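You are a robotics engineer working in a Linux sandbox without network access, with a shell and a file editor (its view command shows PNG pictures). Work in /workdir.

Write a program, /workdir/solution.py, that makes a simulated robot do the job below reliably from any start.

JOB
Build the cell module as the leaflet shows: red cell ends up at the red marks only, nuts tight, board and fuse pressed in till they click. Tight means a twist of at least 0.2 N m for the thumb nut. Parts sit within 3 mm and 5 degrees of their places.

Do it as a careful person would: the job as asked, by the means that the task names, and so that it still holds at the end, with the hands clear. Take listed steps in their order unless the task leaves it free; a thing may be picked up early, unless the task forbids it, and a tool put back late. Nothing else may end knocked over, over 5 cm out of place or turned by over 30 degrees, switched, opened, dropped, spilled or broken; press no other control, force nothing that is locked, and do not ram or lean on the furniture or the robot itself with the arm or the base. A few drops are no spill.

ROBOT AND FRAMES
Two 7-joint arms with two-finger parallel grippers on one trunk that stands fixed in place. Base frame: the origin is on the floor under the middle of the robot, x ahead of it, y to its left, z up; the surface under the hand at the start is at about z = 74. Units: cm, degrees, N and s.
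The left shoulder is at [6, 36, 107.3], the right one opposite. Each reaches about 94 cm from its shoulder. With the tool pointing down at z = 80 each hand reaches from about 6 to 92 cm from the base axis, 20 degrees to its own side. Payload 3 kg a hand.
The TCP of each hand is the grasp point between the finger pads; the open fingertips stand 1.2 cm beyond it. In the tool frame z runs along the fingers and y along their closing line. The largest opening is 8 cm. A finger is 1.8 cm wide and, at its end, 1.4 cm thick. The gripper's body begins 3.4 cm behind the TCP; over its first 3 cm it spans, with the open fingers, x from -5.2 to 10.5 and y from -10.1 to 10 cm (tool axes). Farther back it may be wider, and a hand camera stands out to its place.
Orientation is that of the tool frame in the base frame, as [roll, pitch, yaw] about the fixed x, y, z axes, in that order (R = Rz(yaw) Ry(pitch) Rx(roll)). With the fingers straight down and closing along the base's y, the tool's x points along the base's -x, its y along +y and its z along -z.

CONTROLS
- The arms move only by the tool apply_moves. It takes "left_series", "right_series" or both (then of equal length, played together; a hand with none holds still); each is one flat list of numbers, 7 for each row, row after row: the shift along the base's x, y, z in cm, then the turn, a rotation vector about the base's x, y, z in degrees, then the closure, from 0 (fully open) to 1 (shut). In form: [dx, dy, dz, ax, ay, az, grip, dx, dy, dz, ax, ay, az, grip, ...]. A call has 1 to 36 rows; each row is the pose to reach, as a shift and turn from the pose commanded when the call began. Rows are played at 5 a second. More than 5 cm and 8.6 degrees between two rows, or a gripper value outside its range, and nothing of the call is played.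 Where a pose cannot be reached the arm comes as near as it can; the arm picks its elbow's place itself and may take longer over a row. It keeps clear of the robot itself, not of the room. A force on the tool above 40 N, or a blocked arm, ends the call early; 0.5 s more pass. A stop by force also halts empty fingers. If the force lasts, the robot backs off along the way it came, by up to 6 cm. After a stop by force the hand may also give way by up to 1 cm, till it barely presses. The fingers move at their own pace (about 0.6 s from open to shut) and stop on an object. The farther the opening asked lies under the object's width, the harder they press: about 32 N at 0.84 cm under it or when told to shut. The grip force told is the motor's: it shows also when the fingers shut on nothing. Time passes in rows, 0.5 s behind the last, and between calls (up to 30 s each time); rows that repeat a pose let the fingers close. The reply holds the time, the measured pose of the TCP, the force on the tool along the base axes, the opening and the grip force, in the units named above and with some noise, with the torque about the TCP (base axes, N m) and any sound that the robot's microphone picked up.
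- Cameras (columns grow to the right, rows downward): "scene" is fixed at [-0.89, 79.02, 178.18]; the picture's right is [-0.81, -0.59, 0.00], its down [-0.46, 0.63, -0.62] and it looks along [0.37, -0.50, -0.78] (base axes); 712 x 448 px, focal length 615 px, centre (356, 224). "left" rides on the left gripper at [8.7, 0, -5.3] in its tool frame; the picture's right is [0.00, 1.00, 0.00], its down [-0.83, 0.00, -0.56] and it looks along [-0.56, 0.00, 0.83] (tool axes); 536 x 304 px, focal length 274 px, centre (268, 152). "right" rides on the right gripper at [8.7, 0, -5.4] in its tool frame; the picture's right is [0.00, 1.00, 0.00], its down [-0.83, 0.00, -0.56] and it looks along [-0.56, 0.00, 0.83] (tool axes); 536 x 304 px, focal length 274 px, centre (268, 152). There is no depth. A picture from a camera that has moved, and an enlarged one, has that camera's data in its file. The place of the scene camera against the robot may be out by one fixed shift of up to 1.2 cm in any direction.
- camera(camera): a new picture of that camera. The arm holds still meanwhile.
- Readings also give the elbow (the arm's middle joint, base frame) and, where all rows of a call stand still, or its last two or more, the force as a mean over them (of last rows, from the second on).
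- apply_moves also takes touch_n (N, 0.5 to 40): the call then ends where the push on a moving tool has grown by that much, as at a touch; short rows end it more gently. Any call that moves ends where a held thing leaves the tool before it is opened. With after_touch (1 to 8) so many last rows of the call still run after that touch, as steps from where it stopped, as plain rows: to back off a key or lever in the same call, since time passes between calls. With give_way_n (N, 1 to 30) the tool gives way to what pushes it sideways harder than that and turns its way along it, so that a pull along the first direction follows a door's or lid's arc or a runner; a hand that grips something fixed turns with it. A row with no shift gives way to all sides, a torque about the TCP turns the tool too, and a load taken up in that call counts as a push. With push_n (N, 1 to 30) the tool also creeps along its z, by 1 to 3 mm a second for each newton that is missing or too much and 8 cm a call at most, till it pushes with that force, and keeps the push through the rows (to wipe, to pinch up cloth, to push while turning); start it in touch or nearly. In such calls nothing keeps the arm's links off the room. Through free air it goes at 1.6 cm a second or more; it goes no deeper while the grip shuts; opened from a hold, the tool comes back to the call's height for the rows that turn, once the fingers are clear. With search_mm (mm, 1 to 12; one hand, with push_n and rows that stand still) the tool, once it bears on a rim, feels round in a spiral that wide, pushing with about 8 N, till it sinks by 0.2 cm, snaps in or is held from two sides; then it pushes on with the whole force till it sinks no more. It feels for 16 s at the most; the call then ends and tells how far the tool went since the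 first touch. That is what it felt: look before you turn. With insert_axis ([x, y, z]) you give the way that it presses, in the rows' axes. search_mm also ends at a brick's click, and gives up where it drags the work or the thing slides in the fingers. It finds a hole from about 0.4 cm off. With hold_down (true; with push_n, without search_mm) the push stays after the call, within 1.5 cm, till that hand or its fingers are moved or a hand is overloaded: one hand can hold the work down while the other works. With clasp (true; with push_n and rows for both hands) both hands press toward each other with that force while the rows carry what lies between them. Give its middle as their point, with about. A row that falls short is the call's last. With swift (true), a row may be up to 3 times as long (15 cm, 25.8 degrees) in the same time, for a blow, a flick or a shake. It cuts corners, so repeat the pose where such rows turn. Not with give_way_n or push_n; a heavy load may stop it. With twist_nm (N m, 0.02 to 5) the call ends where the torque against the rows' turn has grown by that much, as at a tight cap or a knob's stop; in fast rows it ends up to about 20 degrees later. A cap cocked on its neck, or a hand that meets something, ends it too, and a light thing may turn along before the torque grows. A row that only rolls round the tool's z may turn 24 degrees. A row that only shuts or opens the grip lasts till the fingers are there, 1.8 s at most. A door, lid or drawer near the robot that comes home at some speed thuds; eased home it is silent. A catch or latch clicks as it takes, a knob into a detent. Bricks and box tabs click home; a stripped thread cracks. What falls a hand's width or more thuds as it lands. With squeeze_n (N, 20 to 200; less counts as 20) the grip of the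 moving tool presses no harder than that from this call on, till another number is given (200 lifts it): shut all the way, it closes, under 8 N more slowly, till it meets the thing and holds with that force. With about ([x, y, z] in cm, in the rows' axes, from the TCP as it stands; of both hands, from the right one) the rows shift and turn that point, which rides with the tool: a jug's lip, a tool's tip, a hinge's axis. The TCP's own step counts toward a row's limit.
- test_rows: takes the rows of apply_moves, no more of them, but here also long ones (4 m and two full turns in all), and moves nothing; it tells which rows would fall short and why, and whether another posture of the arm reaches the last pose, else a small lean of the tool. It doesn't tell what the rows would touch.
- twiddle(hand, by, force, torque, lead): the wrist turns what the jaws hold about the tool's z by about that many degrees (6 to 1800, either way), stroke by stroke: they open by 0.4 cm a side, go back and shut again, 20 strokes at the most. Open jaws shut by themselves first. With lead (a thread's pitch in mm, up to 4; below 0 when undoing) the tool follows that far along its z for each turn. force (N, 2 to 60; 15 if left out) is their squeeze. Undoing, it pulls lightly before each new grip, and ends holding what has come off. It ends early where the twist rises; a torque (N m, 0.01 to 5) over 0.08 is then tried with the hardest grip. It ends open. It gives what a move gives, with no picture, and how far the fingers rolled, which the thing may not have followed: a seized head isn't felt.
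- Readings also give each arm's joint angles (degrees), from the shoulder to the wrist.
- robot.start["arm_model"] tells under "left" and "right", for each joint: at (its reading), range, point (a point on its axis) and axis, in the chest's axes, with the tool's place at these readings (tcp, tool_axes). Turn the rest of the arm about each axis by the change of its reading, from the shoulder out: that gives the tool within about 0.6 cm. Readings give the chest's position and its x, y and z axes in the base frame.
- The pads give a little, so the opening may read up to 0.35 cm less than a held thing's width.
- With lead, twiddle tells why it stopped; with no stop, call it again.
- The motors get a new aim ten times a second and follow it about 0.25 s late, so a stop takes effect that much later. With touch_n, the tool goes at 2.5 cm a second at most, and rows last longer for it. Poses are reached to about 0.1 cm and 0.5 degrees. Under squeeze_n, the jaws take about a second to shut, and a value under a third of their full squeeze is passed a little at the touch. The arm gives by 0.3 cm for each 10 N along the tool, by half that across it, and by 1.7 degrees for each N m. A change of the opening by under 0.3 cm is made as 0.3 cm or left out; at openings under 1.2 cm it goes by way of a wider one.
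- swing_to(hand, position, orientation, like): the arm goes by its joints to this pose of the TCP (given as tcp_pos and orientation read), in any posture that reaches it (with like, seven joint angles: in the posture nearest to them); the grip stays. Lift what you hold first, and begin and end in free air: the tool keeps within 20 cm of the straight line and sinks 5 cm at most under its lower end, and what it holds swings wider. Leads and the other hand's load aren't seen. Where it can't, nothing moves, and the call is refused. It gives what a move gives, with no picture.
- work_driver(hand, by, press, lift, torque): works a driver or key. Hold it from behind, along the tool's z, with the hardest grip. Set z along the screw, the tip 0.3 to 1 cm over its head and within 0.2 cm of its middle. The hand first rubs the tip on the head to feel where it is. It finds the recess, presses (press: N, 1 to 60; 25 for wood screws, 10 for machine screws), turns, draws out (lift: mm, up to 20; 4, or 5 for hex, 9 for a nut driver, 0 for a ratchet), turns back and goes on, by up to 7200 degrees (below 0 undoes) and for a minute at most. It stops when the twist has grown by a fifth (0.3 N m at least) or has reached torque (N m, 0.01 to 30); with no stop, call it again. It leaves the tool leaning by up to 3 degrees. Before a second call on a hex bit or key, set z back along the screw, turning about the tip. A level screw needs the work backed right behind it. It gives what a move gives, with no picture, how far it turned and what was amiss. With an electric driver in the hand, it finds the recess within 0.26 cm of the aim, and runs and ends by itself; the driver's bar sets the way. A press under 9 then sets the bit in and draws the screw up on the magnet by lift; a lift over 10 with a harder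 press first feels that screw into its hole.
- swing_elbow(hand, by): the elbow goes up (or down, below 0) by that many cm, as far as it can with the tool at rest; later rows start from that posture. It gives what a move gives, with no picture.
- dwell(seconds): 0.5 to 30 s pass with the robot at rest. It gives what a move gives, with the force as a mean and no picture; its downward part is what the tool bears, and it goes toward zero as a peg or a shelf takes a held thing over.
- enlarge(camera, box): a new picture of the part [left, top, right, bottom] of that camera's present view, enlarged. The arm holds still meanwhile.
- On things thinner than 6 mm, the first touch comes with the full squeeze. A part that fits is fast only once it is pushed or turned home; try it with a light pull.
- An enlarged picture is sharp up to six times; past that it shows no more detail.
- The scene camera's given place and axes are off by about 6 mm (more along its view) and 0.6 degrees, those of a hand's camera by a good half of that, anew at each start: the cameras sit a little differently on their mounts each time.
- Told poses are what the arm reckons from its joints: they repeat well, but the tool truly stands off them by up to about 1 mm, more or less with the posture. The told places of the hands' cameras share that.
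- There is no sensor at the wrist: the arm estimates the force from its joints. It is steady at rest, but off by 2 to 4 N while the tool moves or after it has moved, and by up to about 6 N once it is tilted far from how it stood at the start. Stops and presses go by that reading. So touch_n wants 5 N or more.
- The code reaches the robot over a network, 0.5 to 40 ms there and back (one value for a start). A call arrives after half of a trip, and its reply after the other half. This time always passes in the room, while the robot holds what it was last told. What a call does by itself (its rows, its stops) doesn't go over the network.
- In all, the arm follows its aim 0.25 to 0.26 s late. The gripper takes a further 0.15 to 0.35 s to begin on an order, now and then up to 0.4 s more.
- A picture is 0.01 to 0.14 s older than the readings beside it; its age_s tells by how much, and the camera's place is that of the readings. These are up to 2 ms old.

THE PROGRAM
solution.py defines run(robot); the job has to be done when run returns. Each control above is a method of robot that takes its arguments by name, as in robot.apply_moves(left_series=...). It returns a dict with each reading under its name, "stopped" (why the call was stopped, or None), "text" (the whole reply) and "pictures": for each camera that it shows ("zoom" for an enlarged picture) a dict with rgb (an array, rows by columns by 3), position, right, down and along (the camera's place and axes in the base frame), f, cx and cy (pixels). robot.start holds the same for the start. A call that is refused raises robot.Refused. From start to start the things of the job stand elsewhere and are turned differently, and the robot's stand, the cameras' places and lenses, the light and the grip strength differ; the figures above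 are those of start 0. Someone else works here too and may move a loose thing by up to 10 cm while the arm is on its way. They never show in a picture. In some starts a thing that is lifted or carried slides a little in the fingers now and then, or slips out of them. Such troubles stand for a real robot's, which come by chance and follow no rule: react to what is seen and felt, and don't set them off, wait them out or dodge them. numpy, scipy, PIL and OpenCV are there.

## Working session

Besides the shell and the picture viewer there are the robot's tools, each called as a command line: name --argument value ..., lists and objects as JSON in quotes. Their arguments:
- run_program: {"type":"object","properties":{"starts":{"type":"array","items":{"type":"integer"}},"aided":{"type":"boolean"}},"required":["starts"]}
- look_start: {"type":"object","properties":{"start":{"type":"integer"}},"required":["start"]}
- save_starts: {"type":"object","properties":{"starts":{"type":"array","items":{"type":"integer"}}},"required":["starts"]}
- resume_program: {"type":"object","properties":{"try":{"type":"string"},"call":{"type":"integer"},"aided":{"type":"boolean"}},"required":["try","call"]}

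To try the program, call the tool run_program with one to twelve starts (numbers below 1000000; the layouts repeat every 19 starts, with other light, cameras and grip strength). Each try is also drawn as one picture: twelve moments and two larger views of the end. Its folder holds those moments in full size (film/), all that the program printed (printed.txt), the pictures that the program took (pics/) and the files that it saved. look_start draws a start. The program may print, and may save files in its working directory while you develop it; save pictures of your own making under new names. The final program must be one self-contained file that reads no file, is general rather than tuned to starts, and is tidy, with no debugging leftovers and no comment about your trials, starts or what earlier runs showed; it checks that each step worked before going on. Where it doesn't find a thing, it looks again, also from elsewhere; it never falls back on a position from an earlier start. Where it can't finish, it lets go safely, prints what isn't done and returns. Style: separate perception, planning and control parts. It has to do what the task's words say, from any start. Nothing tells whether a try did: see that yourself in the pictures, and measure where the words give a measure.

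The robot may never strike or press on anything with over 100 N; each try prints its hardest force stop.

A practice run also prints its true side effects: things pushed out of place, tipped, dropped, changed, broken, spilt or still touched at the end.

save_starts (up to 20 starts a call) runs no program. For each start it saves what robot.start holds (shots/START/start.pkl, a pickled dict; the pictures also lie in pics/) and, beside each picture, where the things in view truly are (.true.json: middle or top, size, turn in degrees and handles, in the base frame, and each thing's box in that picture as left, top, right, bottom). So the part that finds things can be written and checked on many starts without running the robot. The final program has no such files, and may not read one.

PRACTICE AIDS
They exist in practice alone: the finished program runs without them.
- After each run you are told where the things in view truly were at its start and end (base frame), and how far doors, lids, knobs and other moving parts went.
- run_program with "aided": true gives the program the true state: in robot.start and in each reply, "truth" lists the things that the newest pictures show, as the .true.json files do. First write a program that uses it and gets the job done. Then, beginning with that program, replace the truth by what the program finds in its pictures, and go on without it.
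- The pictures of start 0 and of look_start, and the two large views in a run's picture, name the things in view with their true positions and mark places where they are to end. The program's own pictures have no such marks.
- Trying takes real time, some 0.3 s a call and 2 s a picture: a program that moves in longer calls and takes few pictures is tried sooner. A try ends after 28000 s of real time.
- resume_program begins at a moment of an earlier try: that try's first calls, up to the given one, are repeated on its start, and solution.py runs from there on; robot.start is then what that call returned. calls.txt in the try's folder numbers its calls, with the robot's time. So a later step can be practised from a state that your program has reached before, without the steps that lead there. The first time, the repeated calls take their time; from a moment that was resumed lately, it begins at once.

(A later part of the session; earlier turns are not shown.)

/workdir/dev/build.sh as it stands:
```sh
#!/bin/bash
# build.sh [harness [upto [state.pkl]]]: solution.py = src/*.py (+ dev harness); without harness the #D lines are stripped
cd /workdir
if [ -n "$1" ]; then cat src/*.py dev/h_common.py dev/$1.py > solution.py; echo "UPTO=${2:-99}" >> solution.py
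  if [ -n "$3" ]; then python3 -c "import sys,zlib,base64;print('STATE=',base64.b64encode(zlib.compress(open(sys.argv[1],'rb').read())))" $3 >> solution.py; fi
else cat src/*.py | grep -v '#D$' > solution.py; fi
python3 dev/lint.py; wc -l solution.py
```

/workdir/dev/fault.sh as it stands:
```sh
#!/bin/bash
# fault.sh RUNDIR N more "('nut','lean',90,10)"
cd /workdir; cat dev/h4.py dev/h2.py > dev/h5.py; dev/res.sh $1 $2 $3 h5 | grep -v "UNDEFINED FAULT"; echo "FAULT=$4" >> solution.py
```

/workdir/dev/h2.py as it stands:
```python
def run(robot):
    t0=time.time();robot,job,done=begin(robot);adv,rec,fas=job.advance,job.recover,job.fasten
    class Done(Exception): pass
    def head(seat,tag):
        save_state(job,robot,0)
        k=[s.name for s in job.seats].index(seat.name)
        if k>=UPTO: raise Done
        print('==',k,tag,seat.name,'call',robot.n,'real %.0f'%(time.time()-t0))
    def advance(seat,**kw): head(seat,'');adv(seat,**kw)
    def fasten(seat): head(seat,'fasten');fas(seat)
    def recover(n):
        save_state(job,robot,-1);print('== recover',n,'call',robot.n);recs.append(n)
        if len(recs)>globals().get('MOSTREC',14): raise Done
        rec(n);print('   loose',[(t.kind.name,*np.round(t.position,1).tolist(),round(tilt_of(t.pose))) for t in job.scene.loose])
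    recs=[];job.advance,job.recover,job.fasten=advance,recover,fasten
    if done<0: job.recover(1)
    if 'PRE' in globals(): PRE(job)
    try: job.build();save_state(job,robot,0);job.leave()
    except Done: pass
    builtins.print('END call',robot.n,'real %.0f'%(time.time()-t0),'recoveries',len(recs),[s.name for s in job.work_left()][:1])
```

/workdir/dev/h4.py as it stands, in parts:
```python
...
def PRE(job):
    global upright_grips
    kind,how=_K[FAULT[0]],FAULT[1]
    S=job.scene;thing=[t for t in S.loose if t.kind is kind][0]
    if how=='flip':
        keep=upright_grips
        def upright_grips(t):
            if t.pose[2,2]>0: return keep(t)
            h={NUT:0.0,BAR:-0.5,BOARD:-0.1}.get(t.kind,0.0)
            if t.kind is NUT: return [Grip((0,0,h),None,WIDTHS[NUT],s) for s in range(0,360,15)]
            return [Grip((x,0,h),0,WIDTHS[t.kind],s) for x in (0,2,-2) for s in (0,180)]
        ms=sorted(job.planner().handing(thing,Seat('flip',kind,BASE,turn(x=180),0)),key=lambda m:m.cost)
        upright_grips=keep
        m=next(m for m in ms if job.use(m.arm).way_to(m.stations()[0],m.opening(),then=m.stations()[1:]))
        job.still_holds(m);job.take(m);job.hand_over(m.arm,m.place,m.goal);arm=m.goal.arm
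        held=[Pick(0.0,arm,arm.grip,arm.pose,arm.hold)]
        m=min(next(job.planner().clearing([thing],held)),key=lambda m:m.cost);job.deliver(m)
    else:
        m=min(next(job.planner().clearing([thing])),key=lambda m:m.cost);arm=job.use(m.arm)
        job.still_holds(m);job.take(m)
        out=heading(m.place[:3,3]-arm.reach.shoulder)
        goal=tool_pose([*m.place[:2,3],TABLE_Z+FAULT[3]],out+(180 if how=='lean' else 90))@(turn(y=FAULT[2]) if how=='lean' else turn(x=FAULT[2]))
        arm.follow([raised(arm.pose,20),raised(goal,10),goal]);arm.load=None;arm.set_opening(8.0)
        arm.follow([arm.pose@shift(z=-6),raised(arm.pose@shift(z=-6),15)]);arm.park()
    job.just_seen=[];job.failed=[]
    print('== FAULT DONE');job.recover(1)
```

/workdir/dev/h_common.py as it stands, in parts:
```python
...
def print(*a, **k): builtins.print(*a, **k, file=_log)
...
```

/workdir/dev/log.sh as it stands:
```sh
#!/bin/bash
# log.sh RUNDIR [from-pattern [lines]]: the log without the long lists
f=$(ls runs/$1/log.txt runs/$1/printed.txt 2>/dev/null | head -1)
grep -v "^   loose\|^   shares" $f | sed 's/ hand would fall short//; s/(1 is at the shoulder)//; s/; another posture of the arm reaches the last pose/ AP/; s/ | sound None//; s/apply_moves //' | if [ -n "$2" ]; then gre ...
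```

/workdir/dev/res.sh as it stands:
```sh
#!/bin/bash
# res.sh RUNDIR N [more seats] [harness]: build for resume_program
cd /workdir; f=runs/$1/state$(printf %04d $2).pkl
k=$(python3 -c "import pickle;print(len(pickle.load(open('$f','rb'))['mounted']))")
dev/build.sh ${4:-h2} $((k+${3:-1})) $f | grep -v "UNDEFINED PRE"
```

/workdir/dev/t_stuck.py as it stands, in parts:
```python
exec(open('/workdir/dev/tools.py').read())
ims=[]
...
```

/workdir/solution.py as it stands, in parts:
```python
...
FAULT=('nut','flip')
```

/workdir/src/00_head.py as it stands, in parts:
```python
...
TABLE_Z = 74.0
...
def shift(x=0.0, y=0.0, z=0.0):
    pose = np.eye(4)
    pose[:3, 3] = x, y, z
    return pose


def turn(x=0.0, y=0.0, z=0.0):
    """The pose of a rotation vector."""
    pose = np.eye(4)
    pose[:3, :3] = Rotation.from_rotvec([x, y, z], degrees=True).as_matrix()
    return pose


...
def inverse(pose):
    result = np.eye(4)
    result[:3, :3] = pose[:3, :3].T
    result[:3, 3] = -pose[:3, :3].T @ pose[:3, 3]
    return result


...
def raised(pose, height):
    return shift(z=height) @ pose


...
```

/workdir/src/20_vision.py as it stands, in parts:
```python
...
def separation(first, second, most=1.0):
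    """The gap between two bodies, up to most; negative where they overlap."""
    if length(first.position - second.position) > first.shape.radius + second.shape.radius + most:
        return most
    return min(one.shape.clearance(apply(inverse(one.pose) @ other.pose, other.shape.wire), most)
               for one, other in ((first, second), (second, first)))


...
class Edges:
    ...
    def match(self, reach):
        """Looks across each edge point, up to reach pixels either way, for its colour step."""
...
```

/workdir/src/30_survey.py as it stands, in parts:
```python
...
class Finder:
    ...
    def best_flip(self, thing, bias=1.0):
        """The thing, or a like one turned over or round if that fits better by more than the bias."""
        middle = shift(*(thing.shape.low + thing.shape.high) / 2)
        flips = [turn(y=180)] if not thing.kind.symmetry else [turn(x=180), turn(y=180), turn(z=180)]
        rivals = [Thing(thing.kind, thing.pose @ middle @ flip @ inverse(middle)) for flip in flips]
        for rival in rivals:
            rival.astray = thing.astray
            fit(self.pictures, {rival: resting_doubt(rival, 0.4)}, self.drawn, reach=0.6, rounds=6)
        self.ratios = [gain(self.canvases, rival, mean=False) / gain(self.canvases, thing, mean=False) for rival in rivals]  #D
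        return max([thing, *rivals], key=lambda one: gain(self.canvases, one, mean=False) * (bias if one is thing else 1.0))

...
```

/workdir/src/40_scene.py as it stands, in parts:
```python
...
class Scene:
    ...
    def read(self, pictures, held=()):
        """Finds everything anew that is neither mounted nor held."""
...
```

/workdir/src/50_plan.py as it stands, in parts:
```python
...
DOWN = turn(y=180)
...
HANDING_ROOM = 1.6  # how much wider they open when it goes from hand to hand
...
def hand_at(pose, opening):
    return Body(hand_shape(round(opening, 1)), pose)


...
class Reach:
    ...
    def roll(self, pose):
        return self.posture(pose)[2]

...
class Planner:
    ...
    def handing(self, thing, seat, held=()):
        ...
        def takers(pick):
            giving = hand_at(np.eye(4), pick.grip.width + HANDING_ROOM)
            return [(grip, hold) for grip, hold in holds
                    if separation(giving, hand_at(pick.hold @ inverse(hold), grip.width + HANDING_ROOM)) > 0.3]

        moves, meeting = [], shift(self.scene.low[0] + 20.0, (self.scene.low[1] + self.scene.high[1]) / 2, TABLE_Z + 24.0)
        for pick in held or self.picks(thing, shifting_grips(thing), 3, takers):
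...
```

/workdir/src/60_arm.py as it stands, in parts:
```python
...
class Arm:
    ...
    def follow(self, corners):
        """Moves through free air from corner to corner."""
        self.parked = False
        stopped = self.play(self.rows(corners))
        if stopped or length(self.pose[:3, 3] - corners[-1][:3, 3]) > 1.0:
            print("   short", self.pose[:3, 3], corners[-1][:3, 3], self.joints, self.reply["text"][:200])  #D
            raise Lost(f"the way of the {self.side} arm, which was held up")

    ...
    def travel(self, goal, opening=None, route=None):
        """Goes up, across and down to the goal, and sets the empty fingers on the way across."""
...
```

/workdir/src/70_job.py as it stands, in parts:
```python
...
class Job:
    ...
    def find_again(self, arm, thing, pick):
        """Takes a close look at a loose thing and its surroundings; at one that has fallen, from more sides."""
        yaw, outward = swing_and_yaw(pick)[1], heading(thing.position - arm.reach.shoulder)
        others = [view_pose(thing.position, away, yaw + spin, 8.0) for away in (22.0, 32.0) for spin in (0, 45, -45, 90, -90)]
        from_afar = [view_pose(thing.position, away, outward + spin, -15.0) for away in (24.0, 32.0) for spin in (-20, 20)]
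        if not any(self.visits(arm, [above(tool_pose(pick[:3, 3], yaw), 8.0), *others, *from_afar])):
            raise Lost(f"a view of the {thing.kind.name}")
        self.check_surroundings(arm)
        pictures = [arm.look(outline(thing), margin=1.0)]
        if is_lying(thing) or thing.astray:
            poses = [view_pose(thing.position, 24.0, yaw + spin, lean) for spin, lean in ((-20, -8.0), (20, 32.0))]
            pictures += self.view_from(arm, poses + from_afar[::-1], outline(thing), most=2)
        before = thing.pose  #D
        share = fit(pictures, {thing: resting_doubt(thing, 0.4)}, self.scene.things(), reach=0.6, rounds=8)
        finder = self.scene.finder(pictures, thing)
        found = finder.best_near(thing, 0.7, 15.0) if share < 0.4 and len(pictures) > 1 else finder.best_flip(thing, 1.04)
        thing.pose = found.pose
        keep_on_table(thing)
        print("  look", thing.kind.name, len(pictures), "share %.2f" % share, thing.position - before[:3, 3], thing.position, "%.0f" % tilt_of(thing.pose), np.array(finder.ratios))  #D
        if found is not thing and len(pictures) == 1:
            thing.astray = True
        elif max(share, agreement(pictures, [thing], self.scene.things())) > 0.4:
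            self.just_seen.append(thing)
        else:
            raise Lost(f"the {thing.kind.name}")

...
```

resume_program --try "048_start37" --call 737 --aided true

```text
start 37: the program ran to its end; ended at 1512 s after 124 calls; force stops 0; side effects: none; picture: runs/054_start37/film.png
truly, at the start (base frame, cm): battery base middle [63.2, -8.7, 79.4], turned -85.0 degrees; battery cell middle [64.3, 18.8, 77.9], turned 91.0 degrees; battery cell middle [54.3, 14.7, 77.9], turned 138.0 degrees; battery cell middle [69.3, 14.9, 77.9], turned -175.0 degrees; battery cell middle [59.3, 18.8, 77.9], turned -128.0 degrees; battery cell middle [46.6, 20.5, 77.5], turned 85.0 degrees; battery cell middle [64.4, 10.8, 77.9], turned -34.0 degrees; battery cell middle [59.1, 4.3, 75.5], turned 177.0 degrees; battery cell middle [82.7, 25.1, 77.5], turned 118.0 degrees; battery cell middle [54.4, 10.7, 77.9], turned 107.0 degrees; battery cell middle [78.7, 16.0, 77.5], turned -112.0 degrees; battery cell middle [59.3, 14.8, 77.9], turned -159.0 degrees; battery cell middle [54.3, 18.7, 77.9], turned -112.0 degrees; battery cell middle [64.2, 22.8, 77.9], turned -65.0 degrees; long contact strip middle [49.0, -30.6, 74.7], turned -173.0 degrees; short contact strip middle [47.5, -42.8, 74.7], turned 92.0 degrees
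truly, at the end (base frame, cm): battery base middle [63.5, -8.7, 79.4], turned -85.0 degrees; battery cell middle [61.8, -11.4, 78.2], turned 65.0 degrees; battery cell middle [61.1, -4.0, 78.2], turned 128.0 degrees; battery cell middle [62.2, -16.4, 78.2], turned 160.0 degrees; battery cell middle [65.9, -13.5, 78.2], turned -154.0 degrees; battery cell middle [61.6, -8.9, 78.2], turned -45.0 degrees; battery cell middle [65.7, -11.1, 78.2], turned 92.0 degrees; battery cell middle [62.0, -13.8, 78.2], turned 97.0 degrees; battery cell middle [65.0, -3.6, 78.2], turned -168.0 degrees; battery cell middle [61.4, -6.5, 78.2], turned -138.0 degrees; long contact strip middle [61.6, -8.9, 81.9], turned -85.0 degrees; short contact strip middle [65.4, -7.3, 81.8], turned 95.0 degrees; clamp bar middle [63.6, -8.7, 83.6], turned -85.0 degrees; thumb nut middle [62.6, 1.4, 84.1], turned 72.0 degrees; protection board middle [63.4, -6.7, 84.4], turned -85.0 degrees; fuse middle [69.1, -33.1, 74.4], turned -23.0 degrees
END call 861 real 114 recoveries 1 ['fuse']
```

```bash
cd /workdir; W=200 dev/log.sh $(ls runs | tail -1) | head -70;  dev/fault.sh 048_start37 548 1 "('nut','flip')"
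```

```text
  strange 0.0  [1]  look board 1 share 0.77 [-0.05 -0.    0.04] [ 79.53 -37.49  74.1 ] 0 [-0.09 -0.11  0.65]
  gripped right 3.36 [-1.5  0.   0.6] 1 [  3.4 -90.   -5.5  -0.    0.   -0.    0.    1. ] [-0.08  0.03 -0.04]
  [2]  hold 0.92 [-0.06 -0.01  0.29] [-0.02  1.07  0.17]
  taken over 3.34 3.4 [1.8, -3.7, 7.1] [-2.5, -1.8, 0.6]
  [3]  hold 0.87 [ 0.06 -0.02  0.3 ] [ 0.05  1.03 -0.26]
  strange 0.0  put down False -0.10217753552095132
== FAULT DONE
== recover 1 call 770
   unwind left [14.3, 0.0, -31.4, 111.9, 0.1, 68.1, -17.3]
== 18  board call 794 real 51
  strange 0.0  [4]  look board 1 share 0.61 [-0.03 -0.04  0.01] [ 51.   -16.62  75.26] 180 [-0.04 -0.02  1.03]
  gripped right 3.36 [1.2 0.  0.6] 1 [  3.4 -90.    0.   -0.    0.   -0.    0.    0.7] [-0.01 -0.02 -0.05]
  [5]  hold 0.94 [-0.09  0.    0.02] [ 0.2 -0.5 -0.2]
  taken over 3.34 3.4 [0.3, -2.3, 7.9] [0.3, -1.3, -1.7]
== 18  board call 818 real 83
  [6]  hold 0.78 [0.01 0.01 0.17] [-0.09 -0.61  0.12]
  strange 0.0  put down False -0.05106210654669496
== 18  board call 828 real 90
   unwind left [20.8, 0.1, -37.8, 111.8, 0.0, 68.1, -17.4]
  strange 0.0  [7]  look board 1 share 0.57 [-0.05  0.12  0.06] [ 50.95 -16.55  74.06] 0 [-0.32 -0.28  0.27]
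  gripped right 3.34 [-1.   0.   1.3] 0 [  3.4 180.    0.    0.    0.    0.    0.    1.2] [ 0.01 -0.03  0.03]
  [8]  place clamp bar 2 0.81 [ 0.03  0.06  0.   -0.   -0.01  0.18]
  [9]  hold 0.82 [ 0.06 -0.02  0.21] [ 0.   -1.1   0.16]
  seat False 0.11 [-3.1, 0.2, 6.8] [0.06 0.06]
   call 857 STOP  | sound snap
   push 18.0 True [63.29 -5.58 85.13] [-7.3, -2.3, 16.5] 
2530 solution.py
```

resume_program --try "048_start37" --call 548 --aided true

```text
start 37: the program crashed; ended at 802 s after 22 calls; force stops 0; side effects: pack nut2 is still touched; picture: runs/055_start37/film.png
truly, at the start (base frame, cm): battery base middle [63.2, -8.7, 79.4], turned -85.0 degrees; battery cell middle [64.3, 18.8, 77.9], turned 91.0 degrees; battery cell middle [54.3, 14.7, 77.9], turned 138.0 degrees; battery cell middle [69.3, 14.9, 77.9], turned -175.0 degrees; battery cell middle [59.3, 18.8, 77.9], turned -128.0 degrees; battery cell middle [46.6, 20.5, 77.5], turned 85.0 degrees; battery cell middle [64.4, 10.8, 77.9], turned -34.0 degrees; battery cell middle [59.1, 4.3, 75.5], turned 177.0 degrees; battery cell middle [82.7, 25.1, 77.5], turned 118.0 degrees; battery cell middle [54.4, 10.7, 77.9], turned 107.0 degrees; battery cell middle [78.7, 16.0, 77.5], turned -112.0 degrees; battery cell middle [59.3, 14.8, 77.9], turned -159.0 degrees; battery cell middle [54.3, 18.7, 77.9], turned -112.0 degrees; battery cell middle [64.2, 22.8, 77.9], turned -65.0 degrees; long contact strip middle [49.0, -30.6, 74.7], turned -173.0 degrees; short contact strip middle [47.5, -42.8, 74.7], turned 92.0 degrees
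truly, at the end (base frame, cm): battery base middle [63.2, -8.7, 79.4], turned -85.0 degrees; battery cell middle [60.9, -4.0, 78.2], turned 128.0 degrees; battery cell middle [60.6, -1.5, 78.2], turned 75.0 degrees; battery cell middle [61.3, -9.0, 78.2], turned -44.0 degrees; battery cell middle [61.1, -6.5, 78.2], turned -138.0 degrees; long contact strip middle [61.3, -8.9, 81.8], turned -85.0 degrees; short contact strip middle [65.1, -7.4, 81.8], turned 95.0 degrees; clamp bar middle [63.2, -8.7, 83.6], turned -85.0 degrees; thumb nut middle [47.2, 4.3, 74.7], turned -172.0 degrees; thumb nut middle [60.1, -7.6, 98.0], turned 0.0 degrees; protection board middle [79.6, -37.5, 74.6], turned 36.0 degrees; module leaflet middle [82.9, -9.0, 87.3], turned -90.0 degrees; cell holder middle [61.8, 16.8, 74.7], turned -89.0 degrees; door lever middle [97.2, 66.2, 102.1], turned to -0.0 degrees (shut 0.0, open 40.0); fuse block middle [70.0, -44.0, 74.8], turned -90.0 degrees
truly, parts that move: door lever turns from 0 (shut) to 40 (open) degrees: -0 at the start, -0 to -0 on the way, -0 at the end
Traceback (most recent call last):
  File "solution.py", line 2525, in run
    if 'PRE' in globals(): PRE(job)
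                           ~~~^^^^^
  File "solution.py", line 2497, in PRE
    job.still_holds(m);job.take(m);job.hand_over(m.arm,m.place,m.goal);arm=m.goal.arm
                                   ~~~~~~~~~~~~~^^^^^^^^^^^^^^^^^^^^^^
  File "solution.py", line 2211, in hand_over
    raise Lost(f"the {thing.kind.name} in the other hand")
<run_path>.Lost: the nut in the other hand
```

```bash
cd /workdir; W=200 dev/log.sh $(ls runs | tail -1) | head -70
```

```text
  strange 0.0  [1]  look nut 1 share 0.92 [-0.03 -0.03  0.02] [52.59 -7.47 73.96] 0 [0.94]
  gripped right 2.47 [0.  0.  1.4] None [ 2.5 30.   0.   0.   0.   0.   0.   0. ] [-0.01 -0.07 -0.06]
  [2]  hold 0.94 [-0.02 -0.    0.03] [0.02 0.07 0.  ]
  taken over 3.1 2.54 [1.5, -2.4, 6.6] [-2.7, -2.8, -2.2]
```

```bash
cd /workdir; python3 - <<'E'
import sys;sys.path.insert(0,'/workdir/dev');from ed import *
sub('50','''            giving = hand_at(np.eye(4), pick.grip.width + HANDING_ROOM)
            return [(grip, hold) for grip, hold in holds
                    if separation(giving, hand_at(pick.hold @ inverse(hold), grip.width + HANDING_ROOM)) > 0.3]
''','''            return [(grip, hold) for grip, hold in holds
                    if all(separation(hand_at(np.eye(4), pick.grip.width + giving), hand_at(pick.hold @ inverse(hold), grip.width + taking)) > 0.3
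                           for giving, taking in ((0, 0), (0, HANDING_ROOM), (HANDING_ROOM, 0)))]
''')
E
dev/fault.sh 048_start37 548 1 "('nut','flip')"
```

```text
2530 solution.py
```

resume_program --try "048_start37" --call 548 --aided true

```text
start 37: the program ran to its end; ended at 1032 s after 94 calls; force stops 0; side effects: none; picture: runs/056_start37/film.png
truly, at the start (base frame, cm): battery base middle [63.2, -8.7, 79.4], turned -85.0 degrees; battery cell middle [64.3, 18.8, 77.9], turned 91.0 degrees; battery cell middle [54.3, 14.7, 77.9], turned 138.0 degrees; battery cell middle [69.3, 14.9, 77.9], turned -175.0 degrees; battery cell middle [59.3, 18.8, 77.9], turned -128.0 degrees; battery cell middle [46.6, 20.5, 77.5], turned 85.0 degrees; battery cell middle [64.4, 10.8, 77.9], turned -34.0 degrees; battery cell middle [59.1, 4.3, 75.5], turned 177.0 degrees; battery cell middle [82.7, 25.1, 77.5], turned 118.0 degrees; battery cell middle [54.4, 10.7, 77.9], turned 107.0 degrees; battery cell middle [78.7, 16.0, 77.5], turned -112.0 degrees; battery cell middle [59.3, 14.8, 77.9], turned -159.0 degrees; battery cell middle [54.3, 18.7, 77.9], turned -112.0 degrees; battery cell middle [64.2, 22.8, 77.9], turned -65.0 degrees; long contact strip middle [49.0, -30.6, 74.7], turned -173.0 degrees; short contact strip middle [47.5, -42.8, 74.7], turned 92.0 degrees
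truly, at the end (base frame, cm): battery base middle [63.2, -8.8, 79.4], turned -85.0 degrees; battery cell middle [61.5, -11.4, 78.2], turned 66.0 degrees; battery cell middle [60.8, -4.0, 78.2], turned 128.0 degrees; battery cell middle [61.9, -16.4, 78.2], turned 160.0 degrees; battery cell middle [60.6, -1.6, 78.2], turned 75.0 degrees; battery cell middle [61.2, -9.0, 78.2], turned -44.0 degrees; battery cell middle [61.7, -13.9, 78.2], turned 96.0 degrees; battery cell middle [64.4, -1.2, 78.2], turned -94.0 degrees; battery cell middle [61.1, -6.5, 78.2], turned -138.0 degrees; long contact strip middle [61.3, -8.9, 81.8], turned -85.0 degrees; short contact strip middle [65.1, -7.4, 81.8], turned 95.0 degrees; clamp bar middle [63.2, -8.7, 83.6], turned -85.0 degrees; thumb nut middle [62.3, 1.4, 84.2], turned 5.0 degrees; protection board middle [79.6, -37.5, 74.6], turned 36.0 degrees; fuse middle [69.1, -33.1, 74.4], turned -23.0 degrees; module leaflet middle [82.9, -9.0, 87.3], turned -90.0 degrees
END call 642 real 152 recoveries 1 ['second nut']
```

```bash
cd /workdir; W=200 dev/log.sh $(ls runs | tail -1) | head -70
```

```text
  strange 0.0  [1]  look nut 1 share 0.89 [-0.02 -0.    0.01] [52.6  -7.44 73.95] 0 [0.94]
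  gripped right 2.47 [0.  0.  1.4] None [ 2.5 30.   0.   0.   0.   0.   0.   0. ] [-0.01 -0.05 -0.06]
  [2]  hold 0.91 [ 0.01 -0.   -0.01] [ 0.02 -0.41 -0.  ]
  taken over 2.47 2.54 [3.3, -3.1, 7.6] [-4.4, -2.9, 0.3]
  [3]  hold 0.89 [0.05 0.   0.14] [-0.02 -0.38  0.01]
  strange 0.0  put down False -0.04551685585762755
== FAULT DONE
== recover 1 call 580
   unwind left [14.0, 0.2, -31.1, 111.7, 0.1, 68.5, -17.5]
== 16  first nut call 604 real 52
  strange 0.0  [4]  look nut 1 share 0.85 [-0.09 -0.18  0.03] [47.2   4.29 73.98] 0 [0.91]
  gripped right 2.5 [0.  0.  1.4] None [  2.5 120.    0.    0.    0.    0.    0.    0. ] [ 0.01 -0.   -0.07]
  [5]  place clamp bar 2 0.76 [ 0.08  0.07 -0.03  0.   -0.    0.31]
  [6]  hold 0.95 [ 0.   -0.01  0.02] [-0.01 -0.23 -0.  ]
   call 627 STOP stopped in row 5 (right hand): touch
  seat True 0.64 [-2.2, -0.3, 0.8] [ 0.01 -0.  ]
   screw 1980 720.0 5 [62.26  1.45 85.15] 99.6
   screw 1260.0 720.0 5 [62.27  1.41 84.93] 99.8
   screw 540.0 540.0 4 [62.27  1.42 84.74] 100.2
  [7]  inspect 2 0.83 [-0.    0.07 -0.03  0.09 -0.32 -0.28]
```

```bash
cd /workdir; grep loose runs/056_start37/log.txt | cut -c1-300; dev/res.sh 056_start37 642 1
```

```text
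   loose [('board', 79.6, -37.5, 74.1, 0), ('fuse', 69.5, -33.3, 74.4, 90), ('nut', 51.0, -18.5, 75.4, 180), ('nut', 47.3, 4.5, 74.0, 0)]
2503 solution.py
```

resume_program --try "056_start37" --call 642 --aided true

```text
start 37: the program ran to its end; ended at 1465 s after 184 calls; force stops 0; side effects: none; picture: runs/057_start37/film.png
truly, at the start (base frame, cm): battery base middle [63.2, -8.7, 79.4], turned -85.0 degrees; battery cell middle [64.3, 18.8, 77.9], turned 91.0 degrees; battery cell middle [54.3, 14.7, 77.9], turned 138.0 degrees; battery cell middle [69.3, 14.9, 77.9], turned -175.0 degrees; battery cell middle [59.3, 18.8, 77.9], turned -128.0 degrees; battery cell middle [46.6, 20.5, 77.5], turned 85.0 degrees; battery cell middle [64.4, 10.8, 77.9], turned -34.0 degrees; battery cell middle [59.1, 4.3, 75.5], turned 177.0 degrees; battery cell middle [82.7, 25.1, 77.5], turned 118.0 degrees; battery cell middle [54.4, 10.7, 77.9], turned 107.0 degrees; battery cell middle [78.7, 16.0, 77.5], turned -112.0 degrees; battery cell middle [59.3, 14.8, 77.9], turned -159.0 degrees; battery cell middle [54.3, 18.7, 77.9], turned -112.0 degrees; battery cell middle [64.2, 22.8, 77.9], turned -65.0 degrees; long contact strip middle [49.0, -30.6, 74.7], turned -173.0 degrees; short contact strip middle [47.5, -42.8, 74.7], turned 92.0 degrees
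truly, at the end (base frame, cm): battery base middle [63.3, -8.8, 79.4], turned -85.0 degrees; battery cell middle [61.7, -11.4, 78.2], turned 66.0 degrees; battery cell middle [61.0, -4.0, 78.2], turned 128.0 degrees; battery cell middle [62.1, -16.4, 78.2], turned 160.0 degrees; battery cell middle [60.7, -1.6, 78.2], turned 75.0 degrees; battery cell middle [61.4, -9.0, 78.2], turned -44.0 degrees; battery cell middle [61.9, -13.9, 78.2], turned 97.0 degrees; battery cell middle [61.2, -6.5, 78.2], turned -138.0 degrees; long contact strip middle [61.4, -8.9, 81.9], turned -85.0 degrees; short contact strip middle [65.2, -7.4, 81.8], turned 95.0 degrees; clamp bar middle [63.4, -8.7, 83.6], turned -85.0 degrees; thumb nut middle [62.4, 1.4, 84.2], turned -109.0 degrees; thumb nut middle [64.3, -18.9, 84.1], turned -102.0 degrees; protection board middle [79.6, -37.5, 74.6], turned 36.0 degrees; fuse middle [69.1, -33.1, 74.4], turned -23.0 degrees; module leaflet middle [82.9, -9.0, 87.3], turned -90.0 degrees
END call 826 real 292 recoveries 0 ['board']
```

```bash
cd /workdir; W=200 dev/log.sh $(ls runs | tail -1) | head -50; cat dev/show.py
```

```text
== 17  second nut call 642 real 0
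  strange 0.0  [1]  look nut 1 share 0.90 [-0.06 -0.06  0.04] [ 50.95 -18.6   75.4 ] 180 [0.97]
  gripped right 2.47 [0.  0.  0.8] None [ 2.5 20.   0.  -0.  -0.   0.   0.   0.3] [-0.03 -0.03  0.01]
  [2]  hold 0.82 [ 0.01 -0.01  0.  ] [-0.    0.27  0.01]
  taken over 2.45 2.54 [3.6, -2.3, 7.9] [-3.8, -2.3, -0.4]
== 17  second nut call 666 real 29
  [3]  hold 0.90 [0.09 0.   0.15] [-0.   -0.43  0.  ]
  strange 0.0  put down False -0.07167671051558955
== 17  second nut call 676 real 36
   unwind left [9.1, -0.1, -26.1, 112.1, -0.1, 68.0, -17.0]
  strange 0.0  [4]  look nut 1 share 0.91 [-0.03  0.1   0.01] [ 50.97 -18.56  74.01] 0 [0.93]
  gripped right 2.47 [0.  0.  1.4] None [ 2.5 30.   0.   0.   0.   0.   0.   0. ] [ 0.02  0.03 -0.01]
  [5]  place clamp bar 2 0.72 [ 0.02 -0.08  0.1  -0.01  0.02 -0.08]
  [6]  hold 0.88 [ 0.02 -0.01  0.04] [-0.03 -0.03 -0.  ]
   call 703 STOP stopped in row 5 (right hand): touch
  seat True 0.63 [-3.4, 0.0, 1.4] [-0.04  0.01]
   screw 1980 720.0 6 [ 64.13 -18.89  85.18] -5.2
   screw 1260.0 720.0 6 [ 64.09 -18.91  85.09] -4.2
   screw 540.0 540.0 5 [ 64.1  -18.9   84.95] -3.8
  [7]  inspect 2 0.58 [-0.01 -0.05 -0.03  0.09  0.1  -0.11]
== 16 fasten first nut call 717 real 148
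  [8]  place clamp bar 2 0.87 [-0.02  0.01 -0.02  0.    0.    0.02]
   wring 80 {'twist_nm': 0.18000000000000002} 28.4 2.47 False [-6.2, -1.4, 0.1] -0.01999999999999602
   call 734 STOP stopped in row 10 (right hand): the torque grew by the amount asked; the commanded pose is now the measured one
   wring 80 {'twist_nm': 0.18000000000000002} 28.4 2.47 True [-2.9, 1.3, -0.1] 0.0
   wring 80 {'twist_nm': 0.18000000000000002} 28.1 2.5 False [-2.6, 0.1, 0.0] -0.01999999999999602
   call 742 STOP stopped in row 8 (right hand): the torque grew by the amount asked; the commanded pose is now the measured one
   wring 80 {'twist_nm': 0.18000000000000002} 28.2 2.5 True [-4.0, 0.0, 0.9] 0.0
   wring 40 {'twist_nm': 0.32000000000000006} 27.9 2.45 False [-0.9, -0.4, 1.3] -0.009999999999990905
   wring 40 {'twist_nm': 0.32000000000000006} 28.5 2.47 False [-2.9, -0.7, -1.0] 0.07000000000000739
   wring 80 {'push_n': 15.0} 27.9 2.47 False [-7.7, -4.5, 15.2] -0.18999999999999773
  [9]  place clamp bar 2 0.81 [-0.    0.12  0.02 -0.    0.01 -0.29]
   call 772 STOP stopped in row 3 (right hand): the torque grew by the amount asked; the commanded pose is now the measured one
   wring 80 {'twist_nm': 0.18000000000000002} 27.8 2.5 True [-3.7, -1.4, -0.7] -0.09000000000000341
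   call 776 STOP stopped in row 3 (right hand): the torque grew by the amount asked; the commanded pose is now the measured one
   wring 80 {'twist_nm': 0.18000000000000002} 27.8 2.47 True [-3.1, 1.3, -0.2] -0.009999999999990905
   wring 40 {'twist_nm': 0.32000000000000006} 28.0 2.47 False [-2.9, -0.2, 0.4] -0.060000000000002274
   wring 40 {'twist_nm': 0.32000000000000006} 28.3 2.47 False [-3.0, 0.2, 0.6] 0.04000000000000625
   wring 80 {'push_n': 15.0} 27.7 2.47 False [-1.8, 2.4, 16.5] -0.09999999999999432
  [10]  place clamp bar 2 0.87 [-0.02  0.01 -0.02 -0.    0.01  0.04]
   call 806 STOP stopped in row 2 (right hand): the torque grew by the amount asked; the commanded pose is now the measured one
   wring 80 {'twist_nm': 0.18000000000000002} 27.9 2.5 True [-1.8, 1.3, -1.3] 0.0
   call 810 STOP stopped in row 2 (right hand): the torque grew by the amount asked; the commanded pose is now the measured one
   wring 80 {'twist_nm': 0.18000000000000002} 28.0 2.5 True [-1.6, 1.0, 1.0] -0.01999999999999602
   wring 40 {'twist_nm': 0.32000000000000006} 28.3 2.5 False [-4.4, 3.3, -0.3] -0.04999999999999716
   wring 40 {'twist_nm': 0.32000000000000006} 27.7 2.5 False [-2.4, 0.2, 2.2] -0.010000000000005116
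   wring 80 {'push_n': 15.0} 28.1 2.5 False [-9.7, -1.3, 15.6] -0.12999999999999545
exec(open('/workdir/dev/tools.py').read())
K={k.name:k for k in list(globals().values()) if isinstance(k,Kind)}
def loadfit(run,n):
    d=pickle.load(open(glob.glob(f'/workdir/runs/{run}*/fit{int(n):03d}.pkl')[0],'rb'));pics=[]
    for c in d['pics']:
        m=Mount();m.pose=c['mount'];pics.append(Picture(c,m,[Body(finger_shape(round(c['open'],1)),c['tool'])]+[Thing(K[a],b) for a,b in c.get('riders',[])]))
    for p in pics: p.riders=[r for r in p.riders]
    return pics,[Thing(K[n],a) for n,b,a,_ in d['free']],[Thing(K[n],p) for n,p in d['others']],d
if __name__=='__main__':
    os.system("rm -f /workdir/v/a.png")
    ims=[]
    for n in sys.argv[3:]:
        pics,free,oth,d=loadfit(sys.argv[1],n)
        for p in pics: ims.append(draw(p,free,oth,sc=float(sys.argv[2]),crop=False))
    sheet(ims)
```

```bash
cd /workdir; python3 - <<'E'
import sys;sys.path.insert(0,'/workdir/dev');from ed import *
sub('30','''        flips = [turn(y=180)] if not thing.kind.symmetry else [turn(x=180), turn(y=180), turn(z=180)]
''','''        flips = [turn(y=180), turn(x=180), turn(z=180)][:3 if thing.kind.symmetry == 360 else 1]
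''')
sub('70','finder.best_flip(thing, 1.04)','finder.best_flip(thing, 1.02)')
E
dev/fault.sh 048_start37 586 1 "('nut','lean',80,6.0)"
```

```text
2530 solution.py
```

resume_program --try "048_start37" --call 586 --aided true

```text
start 37: the program crashed; ended at 965 s after 12 calls; force stops 0; side effects: pack nut1 is still touched; picture: runs/058_start37/film.png
truly, at the start (base frame, cm): battery base middle [63.2, -8.7, 79.4], turned -85.0 degrees; battery cell middle [64.3, 18.8, 77.9], turned 91.0 degrees; battery cell middle [54.3, 14.7, 77.9], turned 138.0 degrees; battery cell middle [69.3, 14.9, 77.9], turned -175.0 degrees; battery cell middle [59.3, 18.8, 77.9], turned -128.0 degrees; battery cell middle [46.6, 20.5, 77.5], turned 85.0 degrees; battery cell middle [64.4, 10.8, 77.9], turned -34.0 degrees; battery cell middle [59.1, 4.3, 75.5], turned 177.0 degrees; battery cell middle [82.7, 25.1, 77.5], turned 118.0 degrees; battery cell middle [54.4, 10.7, 77.9], turned 107.0 degrees; battery cell middle [78.7, 16.0, 77.5], turned -112.0 degrees; battery cell middle [59.3, 14.8, 77.9], turned -159.0 degrees; battery cell middle [54.3, 18.7, 77.9], turned -112.0 degrees; battery cell middle [64.2, 22.8, 77.9], turned -65.0 degrees; long contact strip middle [49.0, -30.6, 74.7], turned -173.0 degrees; short contact strip middle [47.5, -42.8, 74.7], turned 92.0 degrees
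truly, at the end (base frame, cm): battery base middle [63.2, -8.8, 79.4], turned -85.0 degrees; battery cell middle [61.5, -11.4, 78.2], turned 66.0 degrees; battery cell middle [60.8, -4.0, 78.2], turned 128.0 degrees; battery cell middle [61.9, -16.4, 78.2], turned 160.0 degrees; battery cell middle [60.6, -1.6, 78.2], turned 75.0 degrees; battery cell middle [61.2, -9.0, 78.2], turned -44.0 degrees; battery cell middle [61.7, -13.9, 78.2], turned 96.0 degrees; battery cell middle [61.1, -6.5, 78.2], turned -138.0 degrees; long contact strip middle [61.3, -8.9, 81.8], turned -85.0 degrees; short contact strip middle [65.1, -7.4, 81.8], turned 95.0 degrees; clamp bar middle [63.2, -8.7, 83.6], turned -85.0 degrees; thumb nut middle [55.9, -31.2, 91.0], turned -61.0 degrees; thumb nut middle [62.3, 1.4, 84.2], turned -144.0 degrees; protection board middle [79.6, -37.5, 74.6], turned 36.0 degrees; fuse middle [69.1, -33.1, 74.4], turned -23.0 degrees; fuse block middle [70.0, -44.0, 74.8], turned -90.0 degrees
Traceback (most recent call last):
  File "solution.py", line 2525, in run
    if 'PRE' in globals(): PRE(job)
                           ~~~^^^^^
  File "solution.py", line 2505, in PRE
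    arm.follow([raised(arm.pose,20),raised(goal,10),goal]);arm.load=None;arm.set_opening(8.0)
    ~~~~~~~~~~^^^^^^^^^^^^^^^^^^^^^^^^^^^^^^^^^^^^^^^^^^^^
  File "solution.py", line 1806, in follow
    raise Lost(f"the way of the {self.side} arm, which was held up")
<run_path>.Lost: the way of the right arm, which was held up
```

```bash
cd /workdir; W=200 dev/log.sh $(ls runs | tail -1) | grep -v wring | head -40; grep loose runs/$(ls runs | tail -1)/log.txt
```

```text
  strange 0.0  [1]  look nut 1 share 0.81 [-0.17 -0.23  0.01] [47.19  4.28 73.99] 0 [0.95]
  gripped right 2.47 [0.  0.  1.4] None [ 2.5 90.   0.   0.   0.   0.   0.   0. ] [ 0.05 -0.05 -0.09]
   short [ 55.29 -31.07  91.31] [ 57.   -38.67  80.  ] [114.8, 99.1, -70.8, 151.0, 164.0, 40.8, 70.6] time_s: 964.9
left_tcp_pos: [62.47, 53.22, 110.46]
left_orientation: [-180.0, -0.1, 179.9]
left_wrist_force: [-0.4, 0.3, 0.4]
left_moment: [0.12, -0.11, 0.08]
left_grip_width: 2.54
left_finger_force: 
```

```bash
cd /workdir; python3 - <<'E'
s=open('/workdir/dev/h4.py').read()
a=s.index("        out=heading");b=s.index("        arm.follow([raised(arm.pose,20)")
s=s[:a]+'''        side=np.sign(arm.reach.shoulder[1])
        goals=[shift(50,side*22,TABLE_Z+FAULT[3])@turn(x=-side*FAULT[2])@turn(z=spin)@DOWN for spin in ((90,-90) if how=='lean' else (0,180))]
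        goal=max(goals,key=lambda g:g[2,0]-abs(arm.reach.roll(g))/1000)
'''+s[b:]
s=s.replace("arm.follow([raised(arm.pose,20),raised(goal,10),goal])","arm.travel(raised(goal,10));arm.follow([goal])")
open('/workdir/dev/h4.py','w').write(s)
E
dev/fault.sh 048_start37 586 1 "('nut','lean',78,5.5)"
```

```text
2531 solution.py
```

resume_program --try "048_start37" --call 586 --aided true

```text
start 37: the program ran to its end; ended at 1363 s after 187 calls; force stops 0; side effects: none; picture: runs/059_start37/film.png
truly, at the start (base frame, cm): battery base middle [63.2, -8.7, 79.4], turned -85.0 degrees; battery cell middle [64.3, 18.8, 77.9], turned 91.0 degrees; battery cell middle [54.3, 14.7, 77.9], turned 138.0 degrees; battery cell middle [69.3, 14.9, 77.9], turned -175.0 degrees; battery cell middle [59.3, 18.8, 77.9], turned -128.0 degrees; battery cell middle [46.6, 20.5, 77.5], turned 85.0 degrees; battery cell middle [64.4, 10.8, 77.9], turned -34.0 degrees; battery cell middle [59.1, 4.3, 75.5], turned 177.0 degrees; battery cell middle [82.7, 25.1, 77.5], turned 118.0 degrees; battery cell middle [54.4, 10.7, 77.9], turned 107.0 degrees; battery cell middle [78.7, 16.0, 77.5], turned -112.0 degrees; battery cell middle [59.3, 14.8, 77.9], turned -159.0 degrees; battery cell middle [54.3, 18.7, 77.9], turned -112.0 degrees; battery cell middle [64.2, 22.8, 77.9], turned -65.0 degrees; long contact strip middle [49.0, -30.6, 74.7], turned -173.0 degrees; short contact strip middle [47.5, -42.8, 74.7], turned 92.0 degrees
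truly, at the end (base frame, cm): battery base middle [63.4, -8.8, 79.4], turned -85.0 degrees; battery cell middle [61.7, -11.4, 78.2], turned 66.0 degrees; battery cell middle [61.0, -4.0, 78.2], turned 128.0 degrees; battery cell middle [62.2, -16.4, 78.2], turned 160.0 degrees; battery cell middle [60.8, -1.6, 78.2], turned 75.0 degrees; battery cell middle [61.5, -9.0, 78.2], turned -44.0 degrees; battery cell middle [62.0, -13.9, 78.2], turned 97.0 degrees; battery cell middle [64.7, -1.1, 78.2], turned -94.0 degrees; battery cell middle [61.3, -6.5, 78.2], turned -138.0 degrees; long contact strip middle [61.5, -8.9, 81.9], turned -85.0 degrees; short contact strip middle [65.3, -7.4, 81.8], turned 95.0 degrees; clamp bar middle [63.5, -8.7, 83.6], turned -85.0 degrees; thumb nut middle [64.4, -18.9, 84.1], turned -112.0 degrees; thumb nut middle [62.5, 1.4, 84.2], turned 85.0 degrees; protection board middle [79.6, -37.5, 74.6], turned 36.0 degrees; fuse middle [69.1, -33.1, 74.4], turned -23.0 degrees
END call 773 real 301 recoveries 1 ['board']
```

```bash
cd /workdir; W=200 dev/log.sh $(ls runs | tail -1) | grep -v wring | head -40; grep loose runs/$(ls runs | tail -1)/log.txt
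```

```text
  strange 0.0  [1]  look nut 1 share 0.85 [-0.15 -0.21  0.02] [47.2   4.31 74.  ] 0 [0.95]
  gripped right 2.45 [0.  0.  1.4] None [ 2.5 90.   0.   0.   0.   0.   0.   0. ] [-0.04  0.03 -0.01]
== FAULT DONE
== recover 1 call 604
== 17  second nut call 627 real 35
  strange 0.0  [2]  look nut 1 share 0.89 [-0.11 -0.08  0.01] [ 49.95 -19.59  74.  ] 0 [0.94]
  gripped right 2.47 [0.  0.  1.4] None [ 2.5 30.   0.   0.   0.   0.   0.   0. ] [ 0.01 -0.05  0.02]
  [3]  place clamp bar 2 0.87 [ 0.05  0.03  0.   -0.01 -0.01  0.36]
  [4]  hold 0.89 [-0.   -0.    0.05] [-0.02  0.21 -0.01]
   call 651 STOP stopped in row 4 (right hand): touch
  seat True 0.57 [-3.1, 0.9, 0.5] [-0.11  0.  ]
   screw 1980 720.0 6 [ 64.09 -18.92  85.23] -5.5
   screw 1260.0 720.0 6 [ 64.17 -18.93  85.02] -4.7
   screw 540.0 540.0 5 [ 64.13 -18.9   85.  ] -5.3
  [5]  inspect 2 0.66 [ 0.07 -0.01 -0.14  0.04  0.05 -0.04]
== 16 fasten first nut call 665 real 157
  [6]  place clamp bar 2 0.85 [ 0.01  0.02 -0.02 -0.    0.    0.  ]
   call 686 STOP stopped in row 5 (right hand): the torque grew by the amount asked; the commanded pose is now the measured one
   call 690 STOP stopped in row 3 (right hand): the torque grew by the amount asked; the commanded pose is now the measured one
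   call 698 STOP stopped in row 4 (right hand): the torque grew by the amount asked; the commanded pose is now the measured one
  [7]  place clamp bar 2 0.82 [ 0.04  0.12 -0.   -0.01  0.01 -0.1 ]
   call 719 STOP stopped in row 3 (right hand): the torque grew by the amount asked; the commanded pose is now the measured one
   call 723 STOP stopped in row 5 (right hand): the torque grew by the amount asked; the commanded pose is now the measured one
  [8]  place clamp bar 2 0.84 [-0.05  0.03 -0.01 -0.    0.01 -0.17]
   call 753 STOP stopped in row 3 (right hand): the torque grew by the amount asked; the commanded pose is now the measured one
   call 757 STOP stopped in row 2 (right hand): the torque grew by the amount asked; the commanded pose is now the measured one
   loose [('board', 79.6, -37.5, 74.1, 0), ('fuse', 69.5, -33.3, 74.4, 91), ('nut', 50.1, -19.5, 74.0, 0)]
```

```bash
cd /workdir; dev/fault.sh 048_start37 448 1 "('short strip','roll',80,10.0)"
```

```text
2531 solution.py
```

resume_program --try "048_start37" --call 448 --aided true

```text
start 37: the program ran to its end; ended at 747 s after 73 calls; force stops 0; side effects: none; picture: runs/060_start37/film.png
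truly, at the start (base frame, cm): battery base middle [63.2, -8.7, 79.4], turned -85.0 degrees; battery cell middle [64.3, 18.8, 77.9], turned 91.0 degrees; battery cell middle [54.3, 14.7, 77.9], turned 138.0 degrees; battery cell middle [69.3, 14.9, 77.9], turned -175.0 degrees; battery cell middle [59.3, 18.8, 77.9], turned -128.0 degrees; battery cell middle [46.6, 20.5, 77.5], turned 85.0 degrees; battery cell middle [64.4, 10.8, 77.9], turned -34.0 degrees; battery cell middle [59.1, 4.3, 75.5], turned 177.0 degrees; battery cell middle [82.7, 25.1, 77.5], turned 118.0 degrees; battery cell middle [54.4, 10.7, 77.9], turned 107.0 degrees; battery cell middle [78.7, 16.0, 77.5], turned -112.0 degrees; battery cell middle [59.3, 14.8, 77.9], turned -159.0 degrees; battery cell middle [54.3, 18.7, 77.9], turned -112.0 degrees; battery cell middle [64.2, 22.8, 77.9], turned -65.0 degrees; long contact strip middle [49.0, -30.6, 74.7], turned -173.0 degrees; short contact strip middle [47.5, -42.8, 74.7], turned 92.0 degrees
truly, at the end (base frame, cm): battery base middle [63.2, -8.7, 79.4], turned -85.0 degrees; battery cell middle [61.5, -11.4, 78.2], turned 66.0 degrees; battery cell middle [60.9, -4.0, 78.2], turned 127.0 degrees; battery cell middle [61.9, -16.4, 78.2], turned 160.0 degrees; battery cell middle [65.6, -13.5, 78.2], turned -154.0 degrees; battery cell middle [60.6, -1.5, 78.2], turned 75.0 degrees; battery cell middle [61.3, -9.0, 78.2], turned -44.0 degrees; battery cell middle [65.0, -6.1, 78.2], turned -13.0 degrees; battery cell middle [65.4, -11.1, 78.2], turned 92.0 degrees; battery cell middle [61.7, -13.9, 78.2], turned 96.0 degrees; battery cell middle [64.5, -1.2, 78.2], turned -94.0 degrees; battery cell middle [64.8, -3.6, 78.2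], turned -169.0 degrees; battery cell middle [61.1, -6.5, 78.2], turned -138.0 degrees; battery cell middle [65.2, -8.6, 78.2], turned -90.0 degrees; short contact strip middle [65.1, -7.4, 81.8], turned 95.0 degrees; clamp bar middle [62.0, -37.5, 75.0], turned -90.0 degrees
END call 521 real 59 recoveries 1 ['orange strip']
```

```bash
cd /workdir; W=200 dev/log.sh $(ls runs | tail -1) | grep -v wring | head -40; grep loose runs/$(ls runs | tail -1)/log.txt
```

```text
  strange 0.0  [1]  look short strip 1 share 0.57 [ 0.02 -0.04  0.  ] [ 47.52 -42.81  73.99] 0 [0.67]
  gripped right 2.66 [0.  0.  1.9] 0 [2.8 0.  0.  0.  0.  0.  0.  0. ] [ 0.01  0.   -0.01]
== FAULT DONE
== recover 1 call 467
== 13  blue strip call 490 real 38
  strange 0.0  [2]  look short strip 1 share 0.49 [ 0.02 -0.03  0.  ] [ 50.26 -20.48  73.96] 0 [0.69]
  gripped right 2.66 [0.  0.  1.9] 0 [2.8 0.  0.  0.  0.  0.  0.  0. ] [ 0.03  0.   -0.  ]
  [3]  place base 2 0.99 [ 0.07  0.   -0.    0.   -0.   -0.03]
  [4]  hold 0.89 [-0.07 -0.    0.05] [-0.02 -0.62 -0.04]
  seat False -0.06 [-3.1, 2.2, 2.1] [-0.03  0.04]
  [5]  inspect 2 0.96 [ 0.01  0.03 -0.04 -0.57 -0.12  0.02]
   loose [('clamp bar', 62.0, -37.5, 74.0, 0), ('long strip', 48.9, -32.3, 74.0, 0), ('short strip', 50.2, -20.4, 74.0, 0), ('board', 79.6, -37.5, 74.1, 0), ('fuse', 69.5, -33.3, 74.4, 91), ('nut', 52.6, -7.4, 74.0, 0), ('nut', 47.3, 4.5, 74.0, 0)]
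```

```bash
cd /workdir; cat > dev/stats.py <<'E'
import sys,glob,re,collections,numpy as np
D=collections.defaultdict(list)
for r in sys.argv[1:]:
  for f in glob.glob(f'/workdir/runs/{r}_*/log.txt'):
    cur=''
    for l in open(f):
        m=re.match(r'== \d+ +(fasten )?(.*?) call',l)
        if m: cur=re.sub(r'cell.*','cell',m[2]).replace('first ','').replace('second ','')
        m=re.search(r'look (.*) (\d) share ([\d.]+)',l)
        if m: D['look '+m[1]].append((float(m[3]),f))
        m=re.search(r'place (.*) (\d) ([\d.]+) \[',l)
        if m: D['place '+m[1]].append((float(m[3]),f))
        m=re.search(r'hold ([\d.]+) ',l)
        if m: D['hold '+cur].append((float(m[1]),f))
        m=re.search(r'inspect (\d) ([\d.]+) ',l)
        if m: D['inspect '+cur].append((float(m[2]),f))
        m=re.search(r'calibrated \w+ (\d) ([\d.]+) ',l)
        if m: D['calib'].append((float(m[2]),f))
for k in sorted(D):
    v=sorted(D[k]);print('%-22s n=%3d med %.2f low'%(k,len(v),v[len(v)//2][0]),' '.join('%.2f(%s)'%(a,re.search(r'(\d+)_start(\d+)',f).expand(r'\1/\2')[1:]) for a,f in v[:5]))
E
python3 dev/stats.py 047 048
```

```text
calib                  n= 54 med 0.91 low 0.00(47/35) 0.00(47/35) 0.00(47/35) 0.00(47/35) 0.00(47/35)
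hold blue strip        n= 18 med 0.90 low 0.70(48/35) 0.87(47/20) 0.87(47/36) 0.87(48/31) 0.88(47/22)
hold board             n= 36 med 0.69 low 0.00(47/32) 0.00(47/32) 0.00(47/36) 0.04(47/31) 0.12(47/20)
hold cell              n=283 med 0.93 low 0.29(47/36) 0.32(47/36) 0.44(47/31) 0.46(48/31) 0.50(47/32)
hold clamp bar         n= 20 med 0.82 low 0.13(47/33) 0.28(47/24) 0.39(47/33) 0.49(47/24) 0.66(48/39)
hold fuse              n= 35 med 0.87 low 0.09(47/25) 0.16(47/25) 0.27(47/25) 0.42(47/33) 0.51(47/25)
hold nut               n= 32 med 0.90 low 0.80(47/24) 0.81(47/19) 0.83(47/25) 0.84(48/39) 0.85(48/38)
hold orange strip      n= 52 med 0.47 low 0.26(48/21) 0.30(48/21) 0.30(48/21) 0.31(48/21) 0.32(48/21)
inspect blue strip     n= 17 med 0.94 low 0.84(48/35) 0.86(47/20) 0.91(47/31) 0.91(48/40) 0.92(48/21)
inspect cell           n=244 med 0.83 low 0.60(47/31) 0.61(48/31) 0.62(47/28) 0.65(47/31) 0.65(47/31)
inspect clamp bar      n= 16 med 0.88 low 0.82(47/31) 0.82(47/36) 0.83(47/20) 0.83(47/24) 0.84(48/40)
inspect fuse           n=  1 med 0.07 low 0.07(47/33)
inspect nut            n= 32 med 0.74 low 0.66(47/25) 0.66(48/40) 0.67(47/32) 0.67(48/37) 0.67(48/38)
inspect orange strip   n= 16 med 0.93 low 0.71(48/40) 0.73(48/35) 0.81(47/31) 0.82(48/31) 0.84(47/20)
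look board             n= 27 med 0.67 low 0.52(48/35) 0.53(48/31) 0.54(47/22) 0.55(47/20) 0.55(48/40)
look cell              n=300 med 0.84 low 0.55(48/21) 0.58(48/40) 0.59(47/21) 0.63(47/32) 0.63(48/39)
look clamp bar         n= 17 med 0.96 low 0.89(48/40) 0.91(47/20) 0.94(47/19) 0.94(47/24) 0.94(47/25)
look fuse              n= 29 med 0.87 low 0.73(48/40) 0.79(47/19) 0.80(47/24) 0.81(47/22) 0.81(48/37)
look long strip        n= 33 med 0.92 low 0.55(48/21) 0.55(48/21) 0.55(48/21) 0.56(48/21) 0.59(48/21)
look nut               n= 36 med 0.86 low 0.81(47/31) 0.81(48/40) 0.82(47/32) 0.82(47/32) 0.83(47/20)
look short strip       n= 19 med 0.57 low 0.52(48/21) 0.53(47/24) 0.54(47/19) 0.55(47/33) 0.55(48/31)
place base             n=545 med 0.95 low 0.68(48/35) 0.71(47/28) 0.71(47/31) 0.71(48/35) 0.71(48/40)
place clamp bar        n=114 med 0.82 low 0.54(48/40) 0.60(47/36) 0.60(48/38) 0.61(47/19) 0.61(48/35)
place fuse stand       n=  2 med 1.00 low 0.98(47/32) 1.00(47/25)
```

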